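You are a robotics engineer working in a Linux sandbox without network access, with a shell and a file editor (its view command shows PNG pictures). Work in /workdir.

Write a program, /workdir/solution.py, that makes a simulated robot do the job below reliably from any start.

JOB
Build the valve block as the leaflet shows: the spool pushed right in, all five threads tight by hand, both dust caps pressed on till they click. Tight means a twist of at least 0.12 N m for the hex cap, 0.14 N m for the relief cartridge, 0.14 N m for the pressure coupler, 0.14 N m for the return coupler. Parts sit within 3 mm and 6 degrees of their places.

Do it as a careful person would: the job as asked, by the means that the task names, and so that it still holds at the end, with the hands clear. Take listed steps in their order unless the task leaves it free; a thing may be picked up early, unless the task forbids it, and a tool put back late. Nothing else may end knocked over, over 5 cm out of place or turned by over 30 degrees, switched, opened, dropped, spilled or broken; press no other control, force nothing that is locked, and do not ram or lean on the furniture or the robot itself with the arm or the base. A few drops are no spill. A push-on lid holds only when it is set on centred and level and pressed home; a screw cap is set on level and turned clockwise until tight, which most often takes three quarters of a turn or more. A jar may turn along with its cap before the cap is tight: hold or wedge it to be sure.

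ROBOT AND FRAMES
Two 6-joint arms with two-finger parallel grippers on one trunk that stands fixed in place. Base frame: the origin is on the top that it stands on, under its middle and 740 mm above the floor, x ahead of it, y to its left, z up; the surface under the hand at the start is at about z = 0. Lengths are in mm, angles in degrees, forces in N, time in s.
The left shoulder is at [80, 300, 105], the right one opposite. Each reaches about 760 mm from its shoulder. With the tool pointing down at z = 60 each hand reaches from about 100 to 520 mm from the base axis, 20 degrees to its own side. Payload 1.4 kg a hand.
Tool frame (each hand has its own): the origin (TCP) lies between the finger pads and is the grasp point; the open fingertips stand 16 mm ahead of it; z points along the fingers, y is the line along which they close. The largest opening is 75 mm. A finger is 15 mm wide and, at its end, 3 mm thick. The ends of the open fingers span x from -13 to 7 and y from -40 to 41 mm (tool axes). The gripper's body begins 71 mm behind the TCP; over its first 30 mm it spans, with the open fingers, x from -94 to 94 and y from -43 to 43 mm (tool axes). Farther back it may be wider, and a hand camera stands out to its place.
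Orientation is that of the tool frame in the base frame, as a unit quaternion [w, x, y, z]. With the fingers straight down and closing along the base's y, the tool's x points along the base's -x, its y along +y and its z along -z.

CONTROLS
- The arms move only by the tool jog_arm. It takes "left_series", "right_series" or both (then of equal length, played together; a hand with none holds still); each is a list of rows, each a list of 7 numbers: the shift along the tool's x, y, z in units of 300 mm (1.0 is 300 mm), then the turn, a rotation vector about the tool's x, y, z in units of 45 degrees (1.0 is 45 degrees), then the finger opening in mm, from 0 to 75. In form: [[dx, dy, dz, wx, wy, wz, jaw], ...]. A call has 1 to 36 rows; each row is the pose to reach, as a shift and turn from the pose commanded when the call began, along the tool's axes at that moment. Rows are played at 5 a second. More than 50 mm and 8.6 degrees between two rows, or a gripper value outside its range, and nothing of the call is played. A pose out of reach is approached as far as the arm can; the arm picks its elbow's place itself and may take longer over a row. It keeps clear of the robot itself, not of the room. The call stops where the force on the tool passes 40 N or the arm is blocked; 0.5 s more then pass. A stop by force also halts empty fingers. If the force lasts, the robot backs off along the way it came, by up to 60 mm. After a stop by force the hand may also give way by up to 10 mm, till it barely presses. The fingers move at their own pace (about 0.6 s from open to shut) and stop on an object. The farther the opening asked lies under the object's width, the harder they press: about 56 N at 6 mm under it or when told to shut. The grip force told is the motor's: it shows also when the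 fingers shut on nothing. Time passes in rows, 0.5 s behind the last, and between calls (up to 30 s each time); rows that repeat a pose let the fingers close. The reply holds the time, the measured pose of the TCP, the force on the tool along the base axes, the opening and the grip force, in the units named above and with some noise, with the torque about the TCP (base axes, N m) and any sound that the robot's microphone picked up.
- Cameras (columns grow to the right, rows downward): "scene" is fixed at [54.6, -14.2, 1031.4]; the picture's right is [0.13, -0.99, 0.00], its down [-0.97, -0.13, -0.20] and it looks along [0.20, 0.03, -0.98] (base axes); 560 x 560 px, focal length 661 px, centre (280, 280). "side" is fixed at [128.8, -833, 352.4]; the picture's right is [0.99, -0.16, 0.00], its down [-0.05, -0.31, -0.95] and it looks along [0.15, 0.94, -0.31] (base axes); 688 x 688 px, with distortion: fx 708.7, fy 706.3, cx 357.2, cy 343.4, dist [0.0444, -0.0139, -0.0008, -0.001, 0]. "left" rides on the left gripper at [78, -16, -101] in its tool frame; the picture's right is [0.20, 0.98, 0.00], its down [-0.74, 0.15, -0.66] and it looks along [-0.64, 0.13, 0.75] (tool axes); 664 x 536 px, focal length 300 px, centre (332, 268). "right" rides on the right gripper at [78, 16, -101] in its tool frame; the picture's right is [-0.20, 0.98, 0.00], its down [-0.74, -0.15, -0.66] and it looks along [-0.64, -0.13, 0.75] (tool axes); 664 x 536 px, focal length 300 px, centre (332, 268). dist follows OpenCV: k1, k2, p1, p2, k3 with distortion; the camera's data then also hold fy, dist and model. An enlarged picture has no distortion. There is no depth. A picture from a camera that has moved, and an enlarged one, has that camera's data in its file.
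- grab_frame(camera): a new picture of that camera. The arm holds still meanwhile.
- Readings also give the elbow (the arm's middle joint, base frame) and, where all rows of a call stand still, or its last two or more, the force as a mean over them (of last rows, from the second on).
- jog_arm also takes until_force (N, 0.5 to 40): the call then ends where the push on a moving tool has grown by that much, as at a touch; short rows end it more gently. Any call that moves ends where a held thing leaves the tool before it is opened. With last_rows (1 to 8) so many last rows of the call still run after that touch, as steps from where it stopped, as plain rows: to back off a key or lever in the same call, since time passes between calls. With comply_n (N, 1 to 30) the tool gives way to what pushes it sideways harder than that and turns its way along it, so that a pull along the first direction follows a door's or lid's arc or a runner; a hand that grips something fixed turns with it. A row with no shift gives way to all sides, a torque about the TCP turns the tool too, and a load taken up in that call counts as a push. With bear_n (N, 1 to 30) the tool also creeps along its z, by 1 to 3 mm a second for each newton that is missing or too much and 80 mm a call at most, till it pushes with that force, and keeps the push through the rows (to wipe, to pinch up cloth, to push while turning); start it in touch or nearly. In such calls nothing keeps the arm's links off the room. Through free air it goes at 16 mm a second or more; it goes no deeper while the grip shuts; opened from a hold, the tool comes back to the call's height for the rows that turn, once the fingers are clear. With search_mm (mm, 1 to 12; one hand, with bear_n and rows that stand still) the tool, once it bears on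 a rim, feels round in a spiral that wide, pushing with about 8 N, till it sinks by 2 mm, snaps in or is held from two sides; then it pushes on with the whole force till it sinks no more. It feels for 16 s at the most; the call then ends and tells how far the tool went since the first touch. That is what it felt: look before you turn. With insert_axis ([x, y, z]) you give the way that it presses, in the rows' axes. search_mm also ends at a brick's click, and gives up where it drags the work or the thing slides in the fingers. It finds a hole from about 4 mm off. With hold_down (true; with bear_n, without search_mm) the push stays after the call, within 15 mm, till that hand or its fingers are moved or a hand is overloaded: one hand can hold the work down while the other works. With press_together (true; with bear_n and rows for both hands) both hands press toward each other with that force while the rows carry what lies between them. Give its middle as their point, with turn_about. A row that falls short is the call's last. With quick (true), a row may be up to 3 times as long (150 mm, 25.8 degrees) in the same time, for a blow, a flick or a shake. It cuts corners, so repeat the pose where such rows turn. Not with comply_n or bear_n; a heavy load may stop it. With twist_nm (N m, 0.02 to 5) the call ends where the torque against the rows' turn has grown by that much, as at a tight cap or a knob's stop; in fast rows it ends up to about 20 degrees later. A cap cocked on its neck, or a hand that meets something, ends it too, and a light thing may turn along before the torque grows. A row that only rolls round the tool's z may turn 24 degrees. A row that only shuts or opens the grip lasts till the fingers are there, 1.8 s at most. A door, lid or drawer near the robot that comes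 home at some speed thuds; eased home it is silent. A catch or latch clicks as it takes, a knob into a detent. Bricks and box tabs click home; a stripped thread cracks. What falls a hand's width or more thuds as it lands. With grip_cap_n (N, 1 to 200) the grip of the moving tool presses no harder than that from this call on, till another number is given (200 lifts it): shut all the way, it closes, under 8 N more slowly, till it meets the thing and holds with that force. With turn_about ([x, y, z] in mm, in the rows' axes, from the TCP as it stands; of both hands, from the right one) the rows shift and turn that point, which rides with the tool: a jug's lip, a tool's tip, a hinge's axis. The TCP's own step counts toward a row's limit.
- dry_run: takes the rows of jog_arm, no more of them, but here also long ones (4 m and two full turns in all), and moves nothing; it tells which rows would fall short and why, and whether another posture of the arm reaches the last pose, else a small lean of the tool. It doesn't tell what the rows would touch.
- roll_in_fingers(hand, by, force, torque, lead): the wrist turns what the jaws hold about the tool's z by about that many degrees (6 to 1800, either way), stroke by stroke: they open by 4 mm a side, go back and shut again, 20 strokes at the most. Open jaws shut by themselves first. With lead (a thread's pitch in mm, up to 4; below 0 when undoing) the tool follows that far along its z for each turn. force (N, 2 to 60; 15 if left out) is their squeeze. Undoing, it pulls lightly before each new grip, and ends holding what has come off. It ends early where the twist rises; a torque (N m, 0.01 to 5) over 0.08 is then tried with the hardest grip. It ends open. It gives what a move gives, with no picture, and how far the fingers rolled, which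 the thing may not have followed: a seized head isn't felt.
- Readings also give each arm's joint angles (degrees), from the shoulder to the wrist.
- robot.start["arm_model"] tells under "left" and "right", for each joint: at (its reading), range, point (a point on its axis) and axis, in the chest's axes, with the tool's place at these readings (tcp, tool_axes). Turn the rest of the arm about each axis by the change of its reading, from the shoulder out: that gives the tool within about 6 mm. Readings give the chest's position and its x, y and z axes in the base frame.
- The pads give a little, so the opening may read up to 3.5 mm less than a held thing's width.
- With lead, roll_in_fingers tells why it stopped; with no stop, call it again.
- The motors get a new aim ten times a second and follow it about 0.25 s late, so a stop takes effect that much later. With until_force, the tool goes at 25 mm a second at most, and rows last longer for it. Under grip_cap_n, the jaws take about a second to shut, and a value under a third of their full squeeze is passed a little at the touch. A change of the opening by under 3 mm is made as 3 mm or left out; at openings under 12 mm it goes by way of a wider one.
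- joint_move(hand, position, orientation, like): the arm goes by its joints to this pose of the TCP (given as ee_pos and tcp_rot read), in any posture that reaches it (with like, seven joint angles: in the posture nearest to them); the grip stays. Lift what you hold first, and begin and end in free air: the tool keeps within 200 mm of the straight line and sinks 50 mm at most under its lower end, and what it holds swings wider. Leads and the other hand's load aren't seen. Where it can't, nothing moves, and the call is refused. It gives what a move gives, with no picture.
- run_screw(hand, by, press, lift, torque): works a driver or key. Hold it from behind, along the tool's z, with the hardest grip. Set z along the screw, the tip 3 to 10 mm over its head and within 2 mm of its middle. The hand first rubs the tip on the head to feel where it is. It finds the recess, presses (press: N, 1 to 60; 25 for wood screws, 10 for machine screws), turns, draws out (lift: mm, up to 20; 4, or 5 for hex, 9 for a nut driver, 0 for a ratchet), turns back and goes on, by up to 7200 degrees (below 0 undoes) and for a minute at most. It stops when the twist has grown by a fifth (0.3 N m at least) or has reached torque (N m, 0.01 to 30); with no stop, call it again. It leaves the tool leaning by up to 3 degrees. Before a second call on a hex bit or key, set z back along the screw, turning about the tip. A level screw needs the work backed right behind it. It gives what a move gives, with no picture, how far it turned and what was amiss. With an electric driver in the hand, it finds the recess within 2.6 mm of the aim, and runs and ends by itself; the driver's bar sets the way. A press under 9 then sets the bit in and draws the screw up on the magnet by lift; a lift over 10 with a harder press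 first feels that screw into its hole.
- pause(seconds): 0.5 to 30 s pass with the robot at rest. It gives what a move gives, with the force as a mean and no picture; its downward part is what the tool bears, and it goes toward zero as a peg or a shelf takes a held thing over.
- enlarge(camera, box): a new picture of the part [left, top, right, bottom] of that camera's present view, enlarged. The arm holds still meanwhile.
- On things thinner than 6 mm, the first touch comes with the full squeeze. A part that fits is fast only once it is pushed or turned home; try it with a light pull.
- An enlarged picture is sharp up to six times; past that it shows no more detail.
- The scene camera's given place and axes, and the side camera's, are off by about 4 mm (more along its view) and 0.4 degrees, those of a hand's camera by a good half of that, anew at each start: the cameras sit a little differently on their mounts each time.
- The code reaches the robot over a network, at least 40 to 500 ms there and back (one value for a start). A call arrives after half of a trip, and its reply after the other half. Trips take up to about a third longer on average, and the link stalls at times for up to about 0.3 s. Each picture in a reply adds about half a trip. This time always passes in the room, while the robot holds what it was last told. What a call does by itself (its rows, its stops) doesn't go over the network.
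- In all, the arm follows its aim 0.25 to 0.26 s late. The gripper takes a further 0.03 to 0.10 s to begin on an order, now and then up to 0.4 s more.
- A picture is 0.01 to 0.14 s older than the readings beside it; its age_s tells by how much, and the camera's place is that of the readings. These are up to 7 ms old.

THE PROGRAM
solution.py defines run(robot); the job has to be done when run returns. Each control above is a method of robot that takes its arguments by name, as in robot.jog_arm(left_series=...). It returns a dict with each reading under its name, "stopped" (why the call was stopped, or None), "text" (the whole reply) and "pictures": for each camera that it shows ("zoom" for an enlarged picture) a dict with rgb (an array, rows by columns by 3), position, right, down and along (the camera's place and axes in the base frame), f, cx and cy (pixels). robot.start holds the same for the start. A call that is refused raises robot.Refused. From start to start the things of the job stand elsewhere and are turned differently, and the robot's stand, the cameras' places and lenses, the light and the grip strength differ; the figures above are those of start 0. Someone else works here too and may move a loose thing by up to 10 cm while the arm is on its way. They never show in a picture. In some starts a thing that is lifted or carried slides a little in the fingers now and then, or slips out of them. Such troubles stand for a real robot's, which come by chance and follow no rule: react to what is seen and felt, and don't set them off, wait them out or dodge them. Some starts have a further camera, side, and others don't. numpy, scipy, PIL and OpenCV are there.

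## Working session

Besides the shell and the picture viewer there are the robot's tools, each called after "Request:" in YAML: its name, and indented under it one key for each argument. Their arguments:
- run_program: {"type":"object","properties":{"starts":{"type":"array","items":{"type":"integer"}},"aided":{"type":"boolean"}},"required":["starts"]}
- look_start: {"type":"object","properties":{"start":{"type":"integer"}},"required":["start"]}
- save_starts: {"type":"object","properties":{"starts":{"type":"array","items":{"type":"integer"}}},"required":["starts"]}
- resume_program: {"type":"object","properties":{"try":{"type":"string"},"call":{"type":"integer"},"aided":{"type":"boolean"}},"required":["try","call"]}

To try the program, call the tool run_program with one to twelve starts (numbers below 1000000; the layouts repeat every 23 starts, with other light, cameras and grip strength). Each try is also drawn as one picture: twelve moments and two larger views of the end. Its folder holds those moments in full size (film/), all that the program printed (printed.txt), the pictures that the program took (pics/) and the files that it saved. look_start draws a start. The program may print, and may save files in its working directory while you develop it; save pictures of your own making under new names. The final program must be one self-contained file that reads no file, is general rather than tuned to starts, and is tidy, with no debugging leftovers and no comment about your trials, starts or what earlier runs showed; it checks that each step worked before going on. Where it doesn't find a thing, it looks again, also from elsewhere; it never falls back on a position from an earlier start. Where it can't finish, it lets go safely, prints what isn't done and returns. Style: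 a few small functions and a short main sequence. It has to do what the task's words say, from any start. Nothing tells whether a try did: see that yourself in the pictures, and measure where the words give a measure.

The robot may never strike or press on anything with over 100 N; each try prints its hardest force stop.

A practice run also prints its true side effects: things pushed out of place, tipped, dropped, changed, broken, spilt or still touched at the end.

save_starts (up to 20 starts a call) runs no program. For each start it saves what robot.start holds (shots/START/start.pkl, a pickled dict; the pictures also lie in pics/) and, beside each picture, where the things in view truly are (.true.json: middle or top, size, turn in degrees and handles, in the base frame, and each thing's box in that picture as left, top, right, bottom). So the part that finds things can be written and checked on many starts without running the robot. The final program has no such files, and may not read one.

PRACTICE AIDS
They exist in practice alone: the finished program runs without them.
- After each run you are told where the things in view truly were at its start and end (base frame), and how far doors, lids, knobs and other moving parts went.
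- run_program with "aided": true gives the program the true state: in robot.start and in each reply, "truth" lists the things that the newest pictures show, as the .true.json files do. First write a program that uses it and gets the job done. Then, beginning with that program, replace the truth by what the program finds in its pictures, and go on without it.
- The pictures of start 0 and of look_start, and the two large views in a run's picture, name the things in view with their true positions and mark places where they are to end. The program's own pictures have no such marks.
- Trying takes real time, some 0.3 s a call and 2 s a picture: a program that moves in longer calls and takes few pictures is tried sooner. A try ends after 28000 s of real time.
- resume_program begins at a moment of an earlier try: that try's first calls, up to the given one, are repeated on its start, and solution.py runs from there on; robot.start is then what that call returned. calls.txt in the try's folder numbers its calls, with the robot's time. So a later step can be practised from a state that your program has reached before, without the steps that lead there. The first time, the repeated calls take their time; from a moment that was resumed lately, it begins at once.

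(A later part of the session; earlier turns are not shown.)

View /workdir/tmp/m0.png

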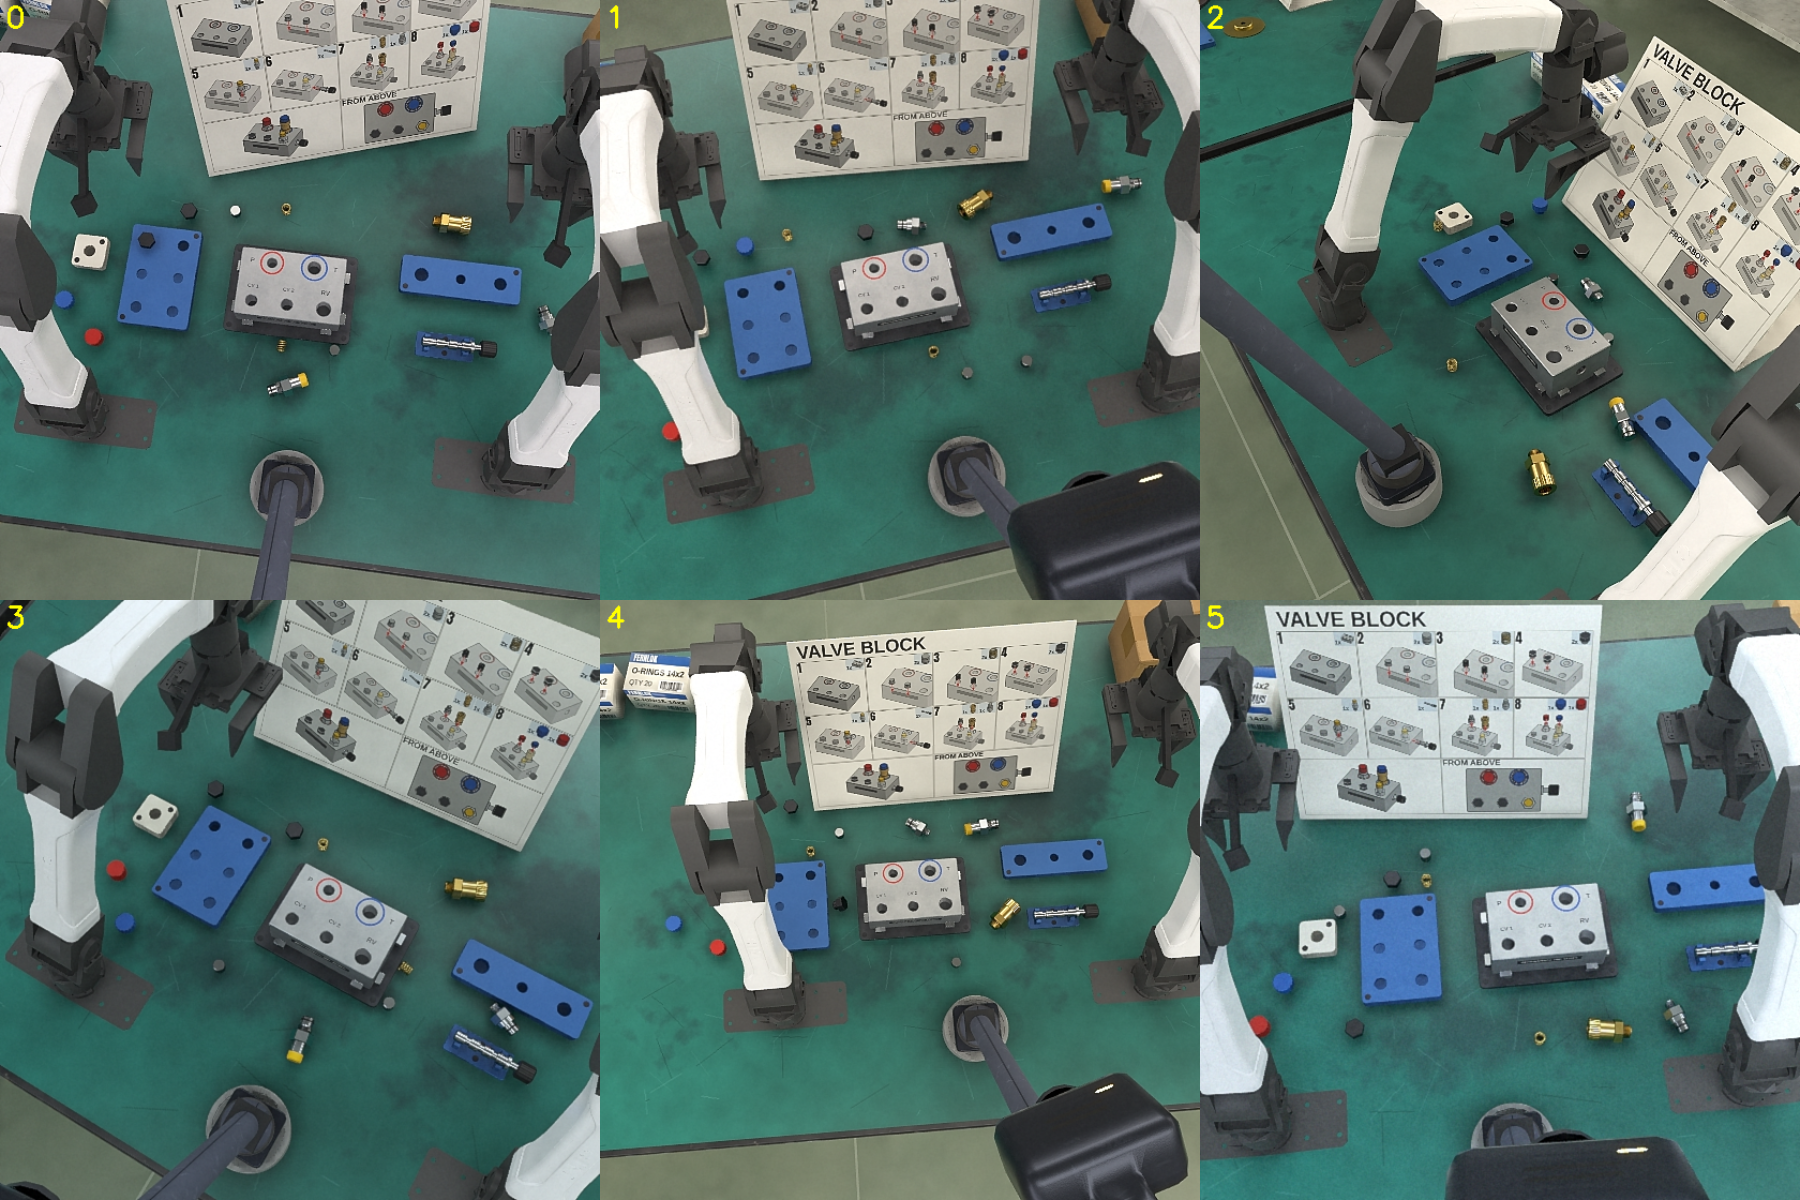

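View /workdir/tmp/m1.png

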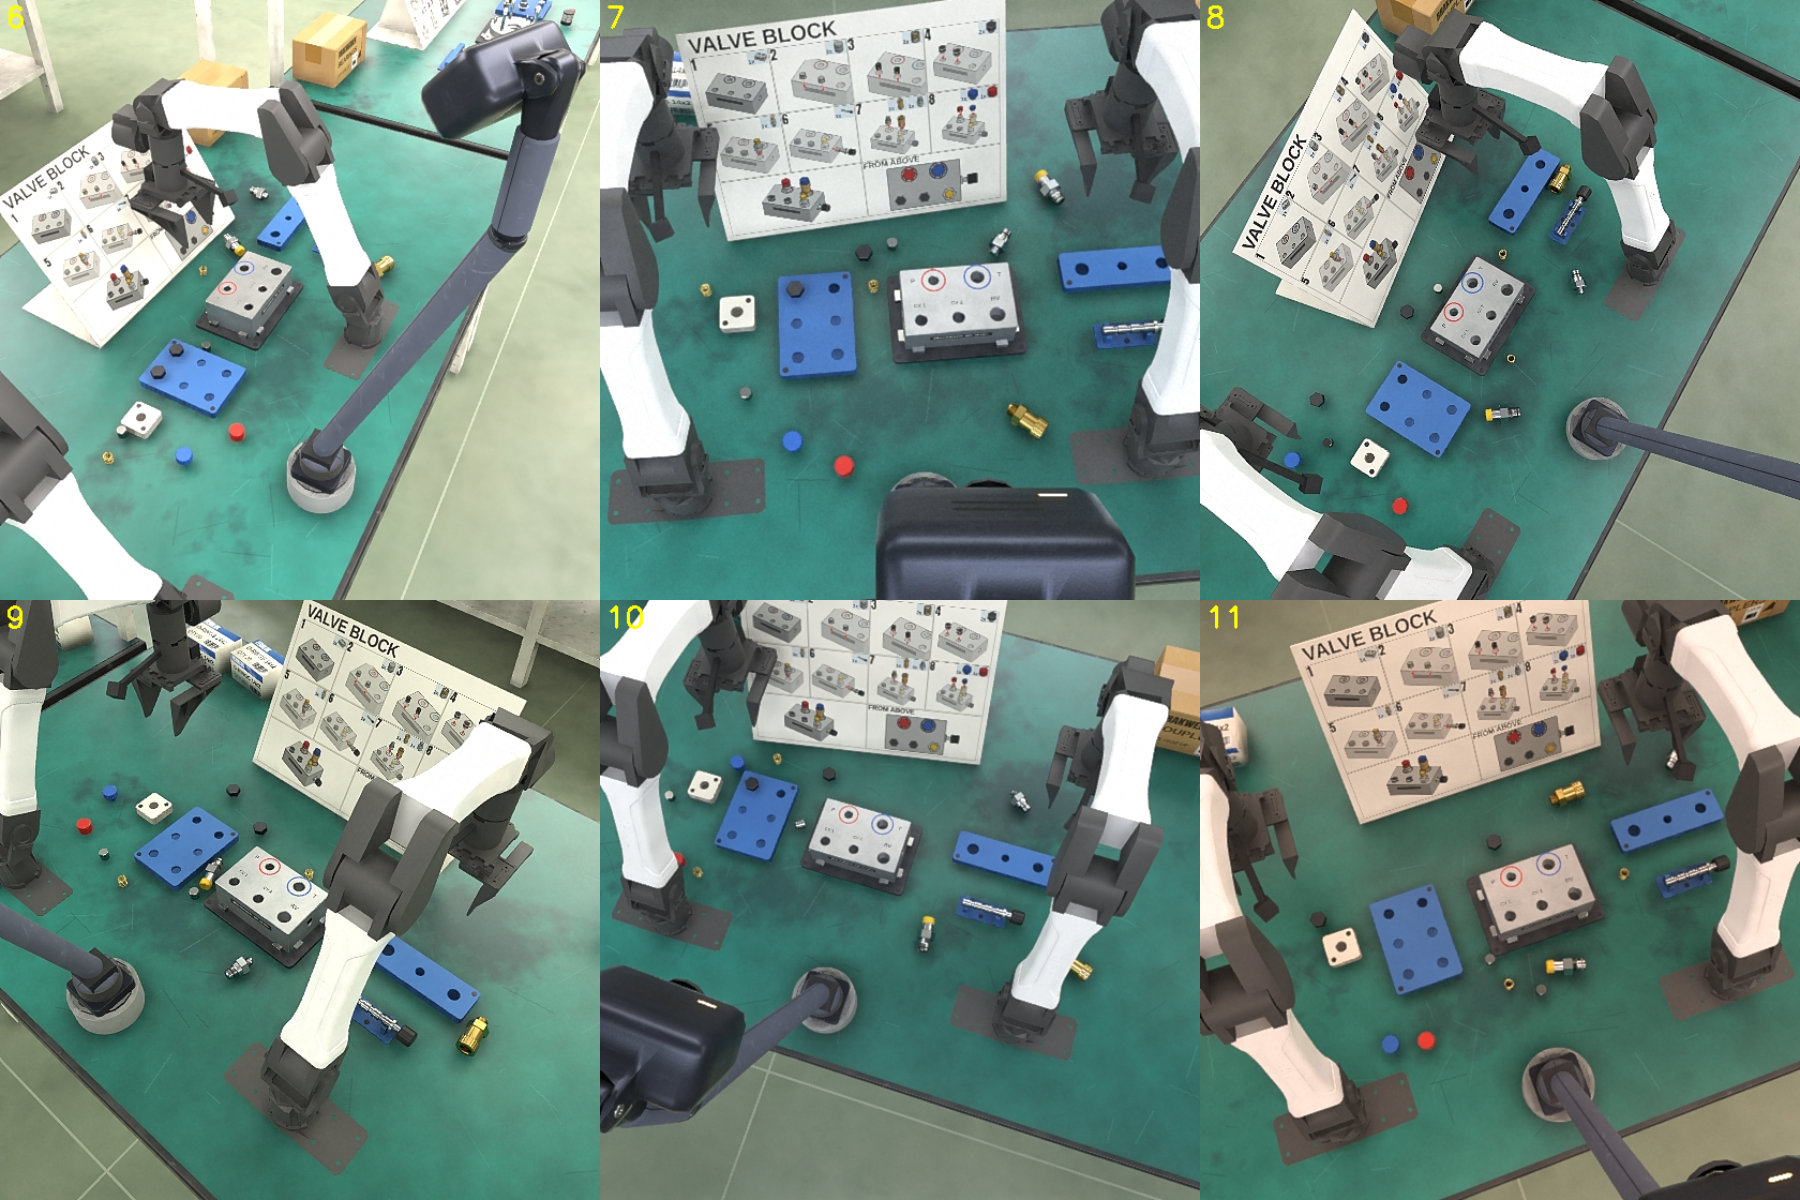

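View /workdir/tmp/m2.png

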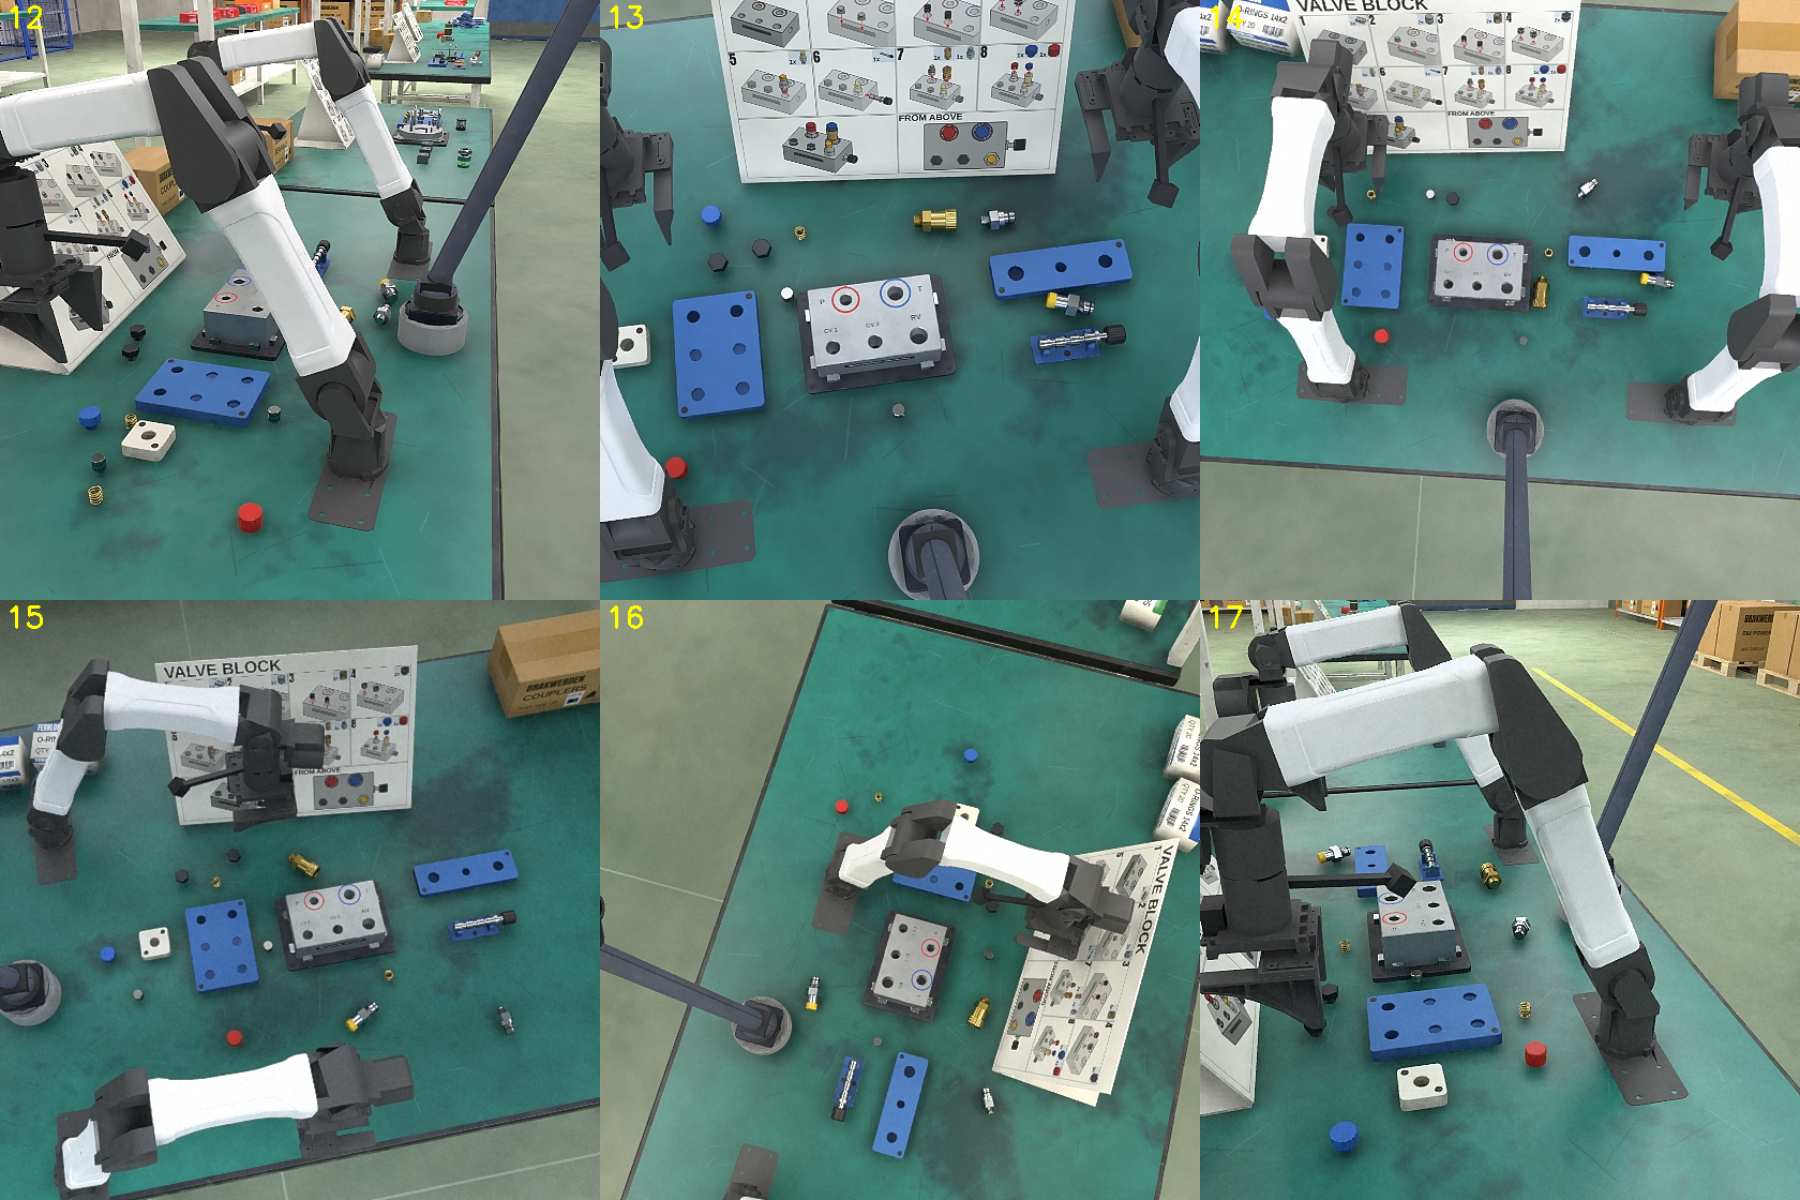

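View /workdir/tmp/m3.png

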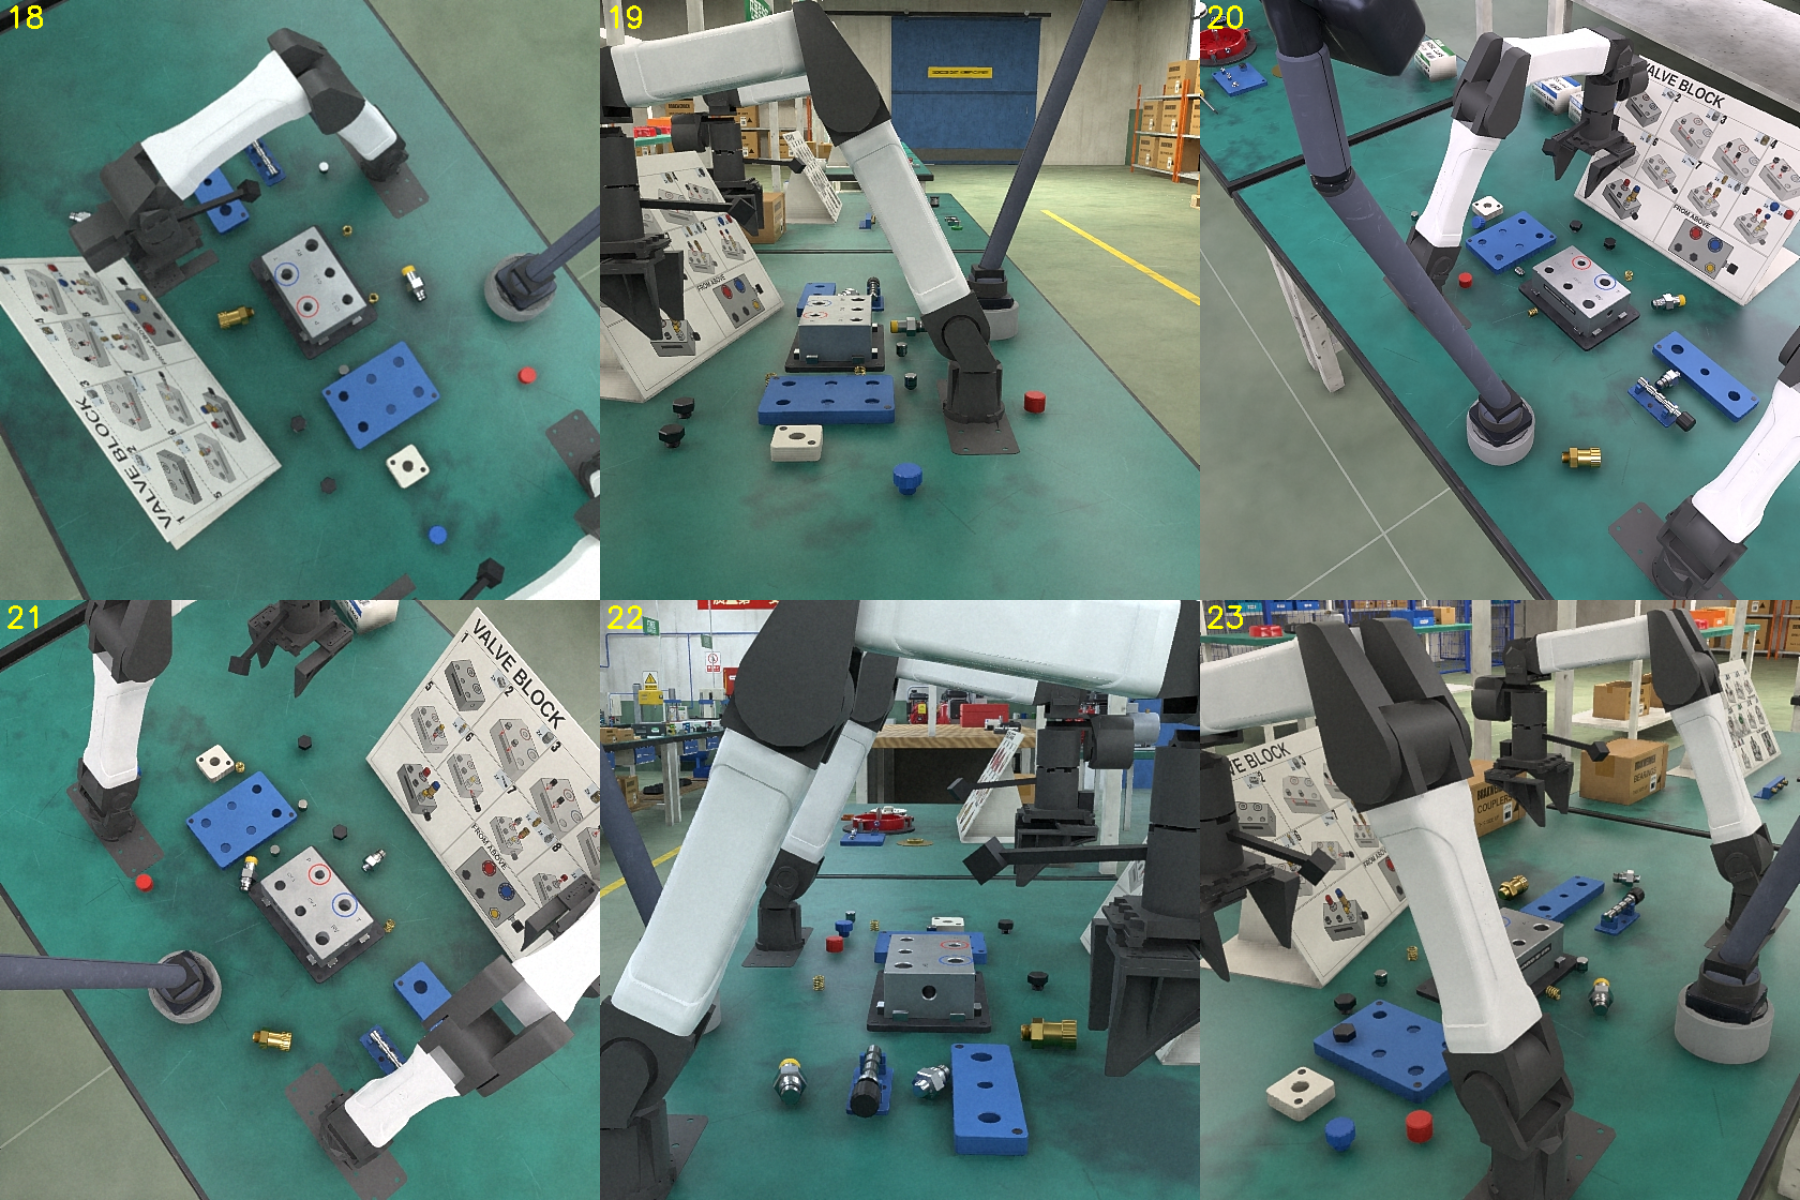

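```bash
cd /workdir; cat > solution.py <<'E'
def run(robot):
    for box in ([70,0,260,120],[220,0,410,120],[80,90,250,230],[220,80,400,220],[250,220,410,350],[370,120,470,260],[350,350,430,430],[90,220,280,360],[140,350,260,460]):
        r=robot.enlarge(camera="scene",box=box)
        print(r["text"][:300], r["pictures"]["zoom"]["rgb"].shape, {k:v for k,v in r["pictures"]["zoom"].items() if k!='rgb'})
    print(dir(robot))
E
```

```text
(no output)
```

Request:
run_program:
  starts: [7]
  aided: true

```text
start 7: the program ran to its end; ended at 2 s after 9 calls; force stops 0; side effects: none; picture: runs/003_start7/film.png
truly, at the start (base frame, mm): poppet middle [391.0, 10.0, 9.0], turned -19.0 degrees; poppet spring middle [327.0, 42.0, 8.0], turned -102.0 degrees; poppet middle [181.0, 223.0, 9.0], turned -110.0 degrees; poppet spring middle [341.0, 281.0, 8.0], turned 47.0 degrees; control spool middle [225.0, -318.0, 23.0], turned 180.0 degrees; hex cap middle [325.0, 152.0, 18.0], turned -90.0 degrees; hex cap middle [379.0, 52.0, 10.0], turned 145.0 degrees; relief cartridge middle [466.0, -234.0, 13.0], turned 114.0 degrees; pressure coupler middle [380.0, -147.0, 12.0], turned 53.0 degrees; return coupler middle [113.0, -145.0, 14.0], turned -41.0 degrees; dust cap middle [72.0, 97.0, 9.0], turned -97.0 degrees; dust cap middle [109.0, 162.0, 11.0], turned -40.0 degrees; valve block middle [275.0, -70.0, 34.0], turned -90.0 degrees; leaflet middle [533.0, 49.0, 133.0], turned -85.0 degrees; seal box middle [703.0, 345.0, 30.0], turned -100.0 degrees; seal box middle [695.0, 480.0, 30.0], turned -94.0 degrees
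truly, at the end (base frame, mm): poppet middle [391.0, 10.0, 9.0], turned -19.0 degrees; poppet spring middle [327.0, 42.0, 8.0], turned -102.0 degrees; poppet middle [181.0, 223.0, 9.0], turned -110.0 degrees; poppet spring middle [341.0, 281.0, 8.0], turned 47.0 degrees; control spool middle [225.0, -318.0, 23.0], turned 180.0 degrees; hex cap middle [325.0, 152.0, 18.0], turned -90.0 degrees; hex cap middle [379.0, 52.0, 10.0], turned 145.0 degrees; relief cartridge middle [466.0, -234.0, 13.0], turned 114.0 degrees; pressure coupler middle [380.0, -147.0, 12.0], turned 53.0 degrees; return coupler middle [113.0, -145.0, 14.0], turned -41.0 degrees; dust cap middle [72.0, 97.0, 9.0], turned -97.0 degrees; dust cap middle [109.0, 162.0, 11.0], turned -40.0 degrees; valve block middle [275.0, -70.0, 34.0], turned -90.0 degrees; leaflet middle [533.0, 49.0, 133.0], turned -85.0 degrees; seal box middle [703.0, 345.0, 30.0], turned -100.0 degrees; seal box middle [695.0, 480.0, 30.0], turned -94.0 degrees
cx and cy of its own (560, 560, 3) {'position': array([-147.7,   35.2, 1001.1]), 'right': array([-0.0742, -0.9972,  0.    ]), 'down': array([-0.9076,  0.0675, -0.4144]), 'along': array([ 0.4132, -0.0307, -0.9101]), 'f': 2355.9, 'cx': 658.8, 'cy': 675.3, 'age_s': 0.031}
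3.11 times; it has an f, cx and cy of its own (560, 560, 3) {'position': array([-147.7,   35.2, 1001.1]), 'right': array([-0.0742, -0.9972,  0.    ]), 'down': array([-0.9076,  0.0675, -0.4144]), 'along': array([ 0.4132, -0.0307, -0.9101]), 'f': 2225.0, 'cx': 186.7, 'cy': 684.4, 'age_s': 0.047}
3.50 times; it has an f, cx and cy of its own (560, 560, 3) {'position': array([-147.7,   35.2, 1001.1]), 'right': array([-0.0742, -0.9972,  0.    ]), 'down': array([-0.9076,  0.0675, -0.4144]), 'along': array([ 0.4132, -0.0307, -0.9101]), 'f': 2503.2, 'cx': 105.0, 'cy': 262.5, 'age_s': 0.029}
4.00 times; it has an f, cx and cy of its own (560, 560, 3) {'position': array([-147.7,   35.2, 1001.1]), 'right': array([-0.0742, -0.9972,  0.    ]), 'down': array([-0.9076,  0.0675, -0.4144]), 'along': array([ 0.4132, -0.0307, -0.9101]), 'f': 2860.7, 'cx': -280.0, 'cy': 640.0, 'age_s': 0.044}
7.00 times; it has an f, cx and cy of its own (560, 560, 3) {'position': array([-147.7,   35.2, 1001.1]), 'right': array([-0.0742, -0.9972,  0.    ]), 'down': array([-0.9076,  0.0675, -0.4144]), 'along': array([ 0.4132, -0.0307, -0.9101]), 'f': 5006.3, 'cx': -490.0, 'cy': -490.0, 'age_s': 0.046}
2.95 times; it has an f, cx and cy of its own (560, 560, 3) {'position': array([-147.7,   35.2, 1001.1]), 'right': array([-0.0742, -0.9972,  0.    ]), 'down': array([-0.9076,  0.0675, -0.4144]), 'along': array([ 0.4132, -0.0307, -0.9101]), 'f': 2107.9, 'cx': 560.0, 'cy': 250.5, 'age_s': 0.052}
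4.67 times; it has an f, cx and cy of its own (560, 560, 3) {'position': array([-147.7,   35.2, 1001.1]), 'right': array([-0.0742, -0.9972,  0.    ]), 'down': array([-0.9076,  0.0675, -0.4144]), 'along': array([ 0.4132, -0.0307, -0.9101]), 'f': 3337.5, 'cx': 653.3, 'cy': -303.3, 'age_s': 0.03}
['Refused', '__class__', '__delattr__', '__dict__', '__dir__', '__doc__', '__eq__', '__firstlineno__', '__format__', '__ge__', '__getattr__', '__getattribute__', '__getstate__', '__gt__', '__hash__', '__init__', '__init_subclass__', '__le__', '__lt__', '__module__', '__ne__', '__new__', '__reduce__', '__reduce_ex__', '__repr__', '__setattr__', '__sizeof__', '__static_attributes__', '__str__', '__subclasshook__', '__weakref__', '_answer', '_n', 'start']
```

```bash
cd /workdir; ls -R runs/003_start7 | head -40; cat runs/003_start7/calls.txt; head -c 1500 runs/003_start7/printed.txt; cat > tmp/mont.py <<'E'
import cv2, numpy as np, sys
def mont(files,out,cols=3,w=None,label=True):
    ims=[cv2.imread(f) if isinstance(f,str) else f for f in files]
    if w: ims=[cv2.resize(i,(w,int(i.shape[0]*w/i.shape[1])),interpolation=cv2.INTER_AREA if w<i.shape[1] else cv2.INTER_CUBIC) for i in ims]
    H=max(i.shape[0] for i in ims);W=max(i.shape[1] for i in ims)
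    rows=(len(ims)+cols-1)//cols
    o=np.zeros((rows*H,cols*W,3),np.uint8)
    for k,i in enumerate(ims):
        i=i.copy()
        if label and isinstance(files[k],str): cv2.putText(i,files[k].split('/')[-1][:-4],(3,14),0,0.5,(0,255,255),1)
        o[k//cols*H:k//cols*H+i.shape[0],k%cols*W:k%cols*W+i.shape[1]]=i
    cv2.imwrite(out,o)
if __name__=='__main__':
    mont(sys.argv[4:],sys.argv[1],int(sys.argv[2]),int(sys.argv[3]) or None)
E
python3 tmp/mont.py tmp/a.png 3 0 $(ls runs/003_start7/pics/*zoom*.png)
```

```text
runs/003_start7:
calls.txt
film
film.png
pics
printed.txt
solution.py

runs/003_start7/film:
00_0s.png
01_0s.png
02_0s.png
03_0s.png
04_0s.png
05_0s.png
06_2s.png
07_2s.png
08_2s.png
09_2s.png
10_2s.png
11_2s.png

runs/003_start7/pics:
000_left.json
000_left.png
000_right.json
000_right.png
000_scene.json
000_scene.png
000_side.json
000_side.png
001_zoom.json
001_zoom.png
002_zoom.json
002_zoom.png
003_zoom.json
003_zoom.png
004_zoom.json
004_zoom.png
005_zoom.json
1 0.1 s enlarge
2 0.4 s enlarge
3 0.7 s enlarge
4 1.0 s enlarge
5 1.2 s enlarge
6 1.5 s enlarge
7 1.7 s enlarge
8 2.0 s enlarge
9 2.2 s enlarge
2.95 times; it has an f, cx and cy of its own (560, 560, 3) {'position': array([-147.7,   35.2, 1001.1]), 'right': array([-0.0742, -0.9972,  0.    ]), 'down': array([-0.9076,  0.0675, -0.4144]), 'along': array([ 0.4132, -0.0307, -0.9101]), 'f': 2107.9, 'cx': 618.9, 'cy': 825.3, 'age_s': 0.041}
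2.95 times; it has an f, cx and cy of its own (560, 560, 3) {'position': array([-147.7,   35.2, 1001.1]), 'right': array([-0.0742, -0.9972,  0.    ]), 'down': array([-0.9076,  0.0675, -0.4144]), 'along': array([ 0.4132, -0.0307, -0.9101]), 'f': 2107.9, 'cx': 176.8, 'cy': 825.3, 'age_s': 0.029}
3.29 times; it has an f, cx and cy of its own (560, 560, 3) {'position': array([-147.7,   35.2, 1001.1]), 'right': array([-0.0742, -0.9972,  0.    ]), 'down': array([-0.9076,  0.0675, -0.4144]), 'along': array([ 0.4132, -0.0307, -0.9101]), 'f': 2355.9, 'cx': 658.8, 'cy': 675.3, 'age_s': 0.031}
3.11 times; it has an f, cx and cy of its own (560, 560, 3) {'position': array([-147.7,   35.2, 1001.1]), 'right': array([-0.0742, -0.9972,  0.    ]), 'down': array([-0.9076,  0.0675, -0.4144]), 'along': array([ 0.4132, -0.0307, -0.9101]), 'f': 2225.0, 'cx': 186.7, 'cy': 684.4, 'age_s': 0.047}
3.50 times; it has an f, cx and cy of its own (560, 560, 3) {'position': array([-147.7,   35.2, 1001.1]), 'right': array([-0.0742, -0.9972,  0.    ]), 'down': array([-0.9076,  0.0675, -0.4144]), 'along': array([ 0.4132, -0.0307, -0.9101]), 'f': 2503.2, 'cx': 105.0, 'cy': 262.5, 'age_s': 0.029}
4.00 times; it has an f, 
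```

View /workdir/tmp/a.png

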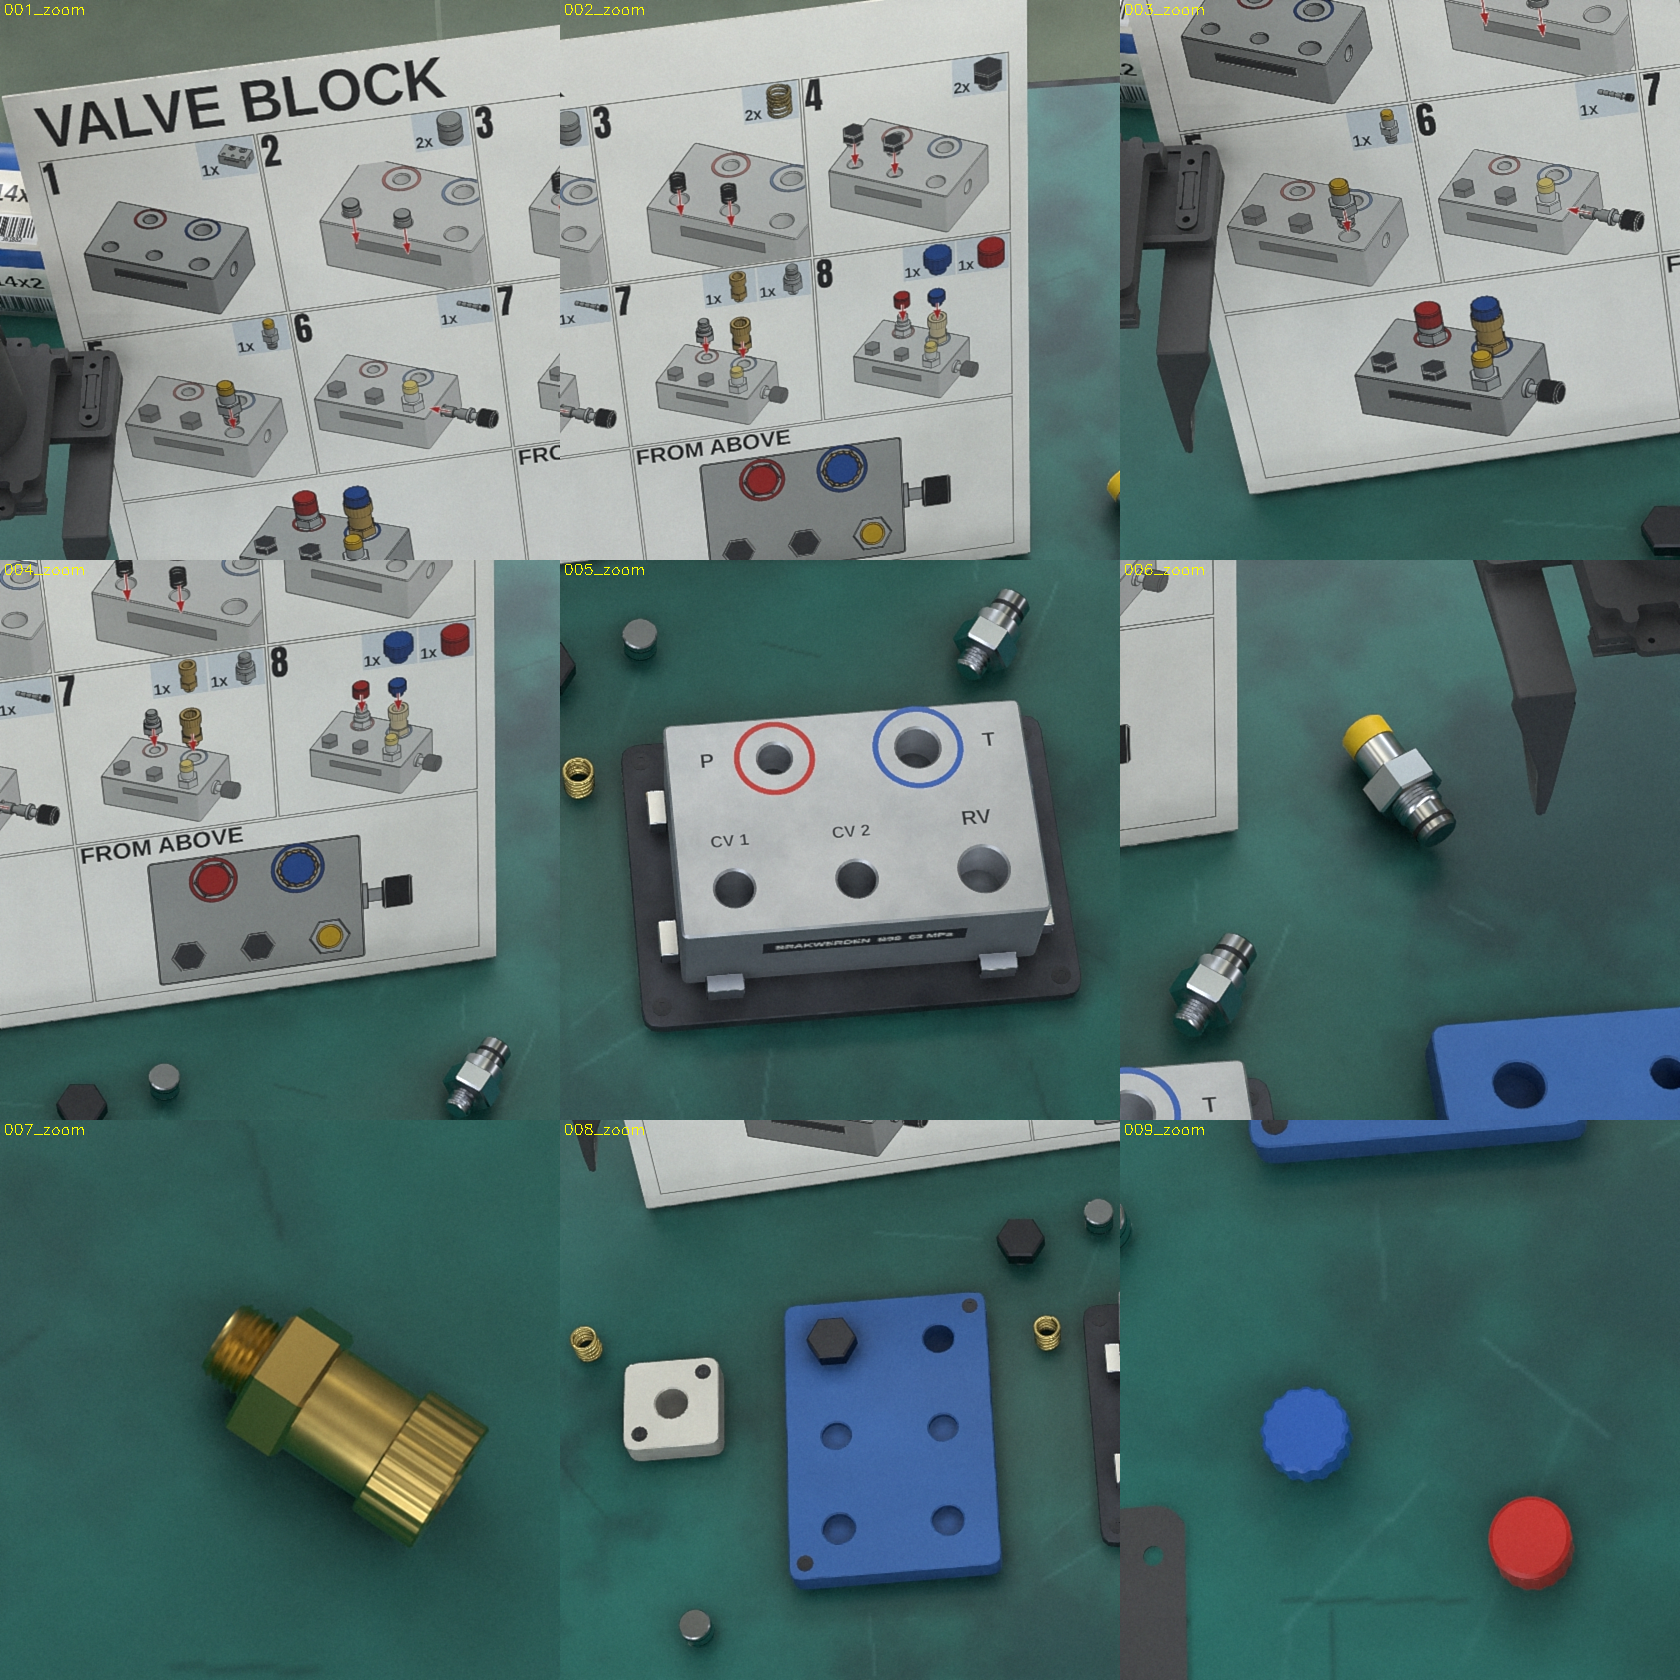

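```bash
cd /workdir; pip list 2>/dev/null | head -50; which gcc g++ cc; python3 --version; cat > lib.py <<'E'
import numpy as np, pickle
from scipy.spatial.transform import Rotation as Rot
def T(R=np.eye(3),p=(0,0,0)):
    M=np.eye(4);M[:3,:3]=R;M[:3,3]=p;return M
def rv(v): return Rot.from_rotvec(np.radians(v)).as_matrix()
def q2R(q): return Rot.from_quat([q[1],q[2],q[3],q[0]]).as_matrix()
def R2q(R):
    q=Rot.from_matrix(R).as_quat();return [float(q[3]),float(q[0]),float(q[1]),float(q[2])]
def logR(R): return np.degrees(Rot.from_matrix(R).as_rotvec())
DOWN=np.diag([-1.,1,-1])
IDX=[0,1,3,4,5,6]
class Kin:
    def __init__(s,start,side):
        m=start['arm_model'][side]
        s.at=np.array(m['at'])[IDX];s.rng=np.array(m['range'])[IDX]
        c=np.array(start['chest position'])
        s.pt=np.array(m['point'])[IDX]+c;a=np.array(m['axis'])[IDX];s.ax=a/np.linalg.norm(a,axis=1)[:,None]
        s.M=T(Rot.from_matrix(np.array(m['tool_axes']).T).as_matrix(),np.array(m['tcp'])+c)
    def fk(s,q,jac=False):
        A=np.eye(4);P=[];W=[]
        for i in range(6):
            P.append(A[:3,:3]@s.pt[i]+A[:3,3]);W.append(A[:3,:3]@s.ax[i])
            R=rv(s.ax[i]*(q[i]-s.at[i]));A=A@T(R,s.pt[i]-R@s.pt[i])
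        X=A@s.M
        if not jac: return X
        P=np.array(P);W=np.array(W)
        return X,np.vstack([np.cross(W,X[:3,3]-P).T*np.pi/180,W.T]),P,W
    def ik(s,X,q):
        q=np.array(q,float)
        for i in range(60):
            Y,J,_,_=s.fk(q,True)
            e=np.r_[X[:3,3]-Y[:3,3],logR(X[:3,:3]@Y[:3,:3].T)]
            if np.abs(e).max()<1e-3:break
            d=np.linalg.solve(J.T@J+1e-3*np.eye(6),J.T@e);q+=d*min(1,20/np.abs(d).max())
        return q
def pose(r,side): return T(q2R(r[side+'_tcp_rot']),r[side+'_ee_pos'])
def joints(r,side): return np.array(r[side+'_joint angles'])[IDX]
def rows_to(C,Xs,jaw):
    out=[]
    for X in Xs:
        D=np.linalg.inv(C)@X
        out.append([*(D[:3,3]/300),*(logR(D[:3,:3])/45),jaw])
    return [[float(v) for v in r] for r in out]
def interp(A,B,n):
    w=logR(B[:3,:3]@A[:3,:3].T)
    return [T(rv(w*k/n)@A[:3,:3],A[:3,3]+(B[:3,3]-A[:3,3])*k/n) for k in range(1,n+1)]
E
cat > solution.py <<'E'
import sys,os,time; sys.path.insert(0,'/workdir')
from lib import *
np.set_printoptions(precision=2,suppress=True,linewidth=200)
def run(robot):
    print(os.getcwd())
    K=Kin(robot.start,'left'); log=[]
    C=T(rv([0,0,-40])@DOWN,[280,100,140])
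    t=time.time()
    r=robot.joint_move(hand='left',position=list(C[:3,3]),orientation=R2q(C[:3,:3]))
    print(r['text']); print(r.keys(), time.time()-t)
    def show(tag,r):
        X=pose(r,'left');q=joints(r,'left');qc=K.ik(C,q);qq=K.ik(X,q)
        print(tag,'t%.1f'%r['time'],'dp',X[:3,3]-C[:3,3],'dr',logR(X[:3,:3]@C[:3,:3].T),'dq',qq-qc,'fk',K.fk(q)[:3,3]-X[:3,3],'F',r['left_force'],list(r.get('pictures',{})),'%.1f'%(time.time()-t))
    show('jm',r)
    r=robot.pause(seconds=1);show('pause',r)
    first=True
    for d in [(10,0,0),(1,0,0),(1,0,0),(-1,0,0),(-1,0,0),(-1,0,0),(-2,0,0),(-2,0,0),(-2,0,0),(-2,0,0),(-10,0,0),(0,10,0),(0,1,0),(0,-1,0),(0,-2,0),(0,-2,0),(0,-2,0),(0,-2,0),(0,-10,0),(0,0,10),(0,0,1),(0,0,-2),(0,0,-2),(0,0,-2),(0,0,-2),(0,0,-2),(0,0,-10),(0,0,-10),(0,0,40),(0,0,0),(0,0,0)]:
        N=T(C[:3,:3],C[:3,3]+d)
        r=robot.jog_arm(left_series=rows_to(C,[N],75));C=N
        if first: print(r['text']);first=False
        show(str(d),r)
    r=robot.dry_run(left_series=[[0,0,-0.1,0,0,0,75]]);print(r['text'])
    r=robot.dry_run(left_series=[[-1.5,0,-0.1,0,0,0,75]]);print(r['text'],r.keys())
E
```

```text
Python 3.13.15which: no gcc in (/usr/local/sbin:/usr/local/bin:/usr/sbin:/usr/bin:/sbin:/bin)
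which: no g++ in (/usr/local/sbin:/usr/local/bin:/usr/sbin:/usr/bin:/sbin:/bin)
which: no cc in (/usr/local/sbin:/usr/local/bin:/usr/sbin:/usr/bin:/sbin:/bin)
```

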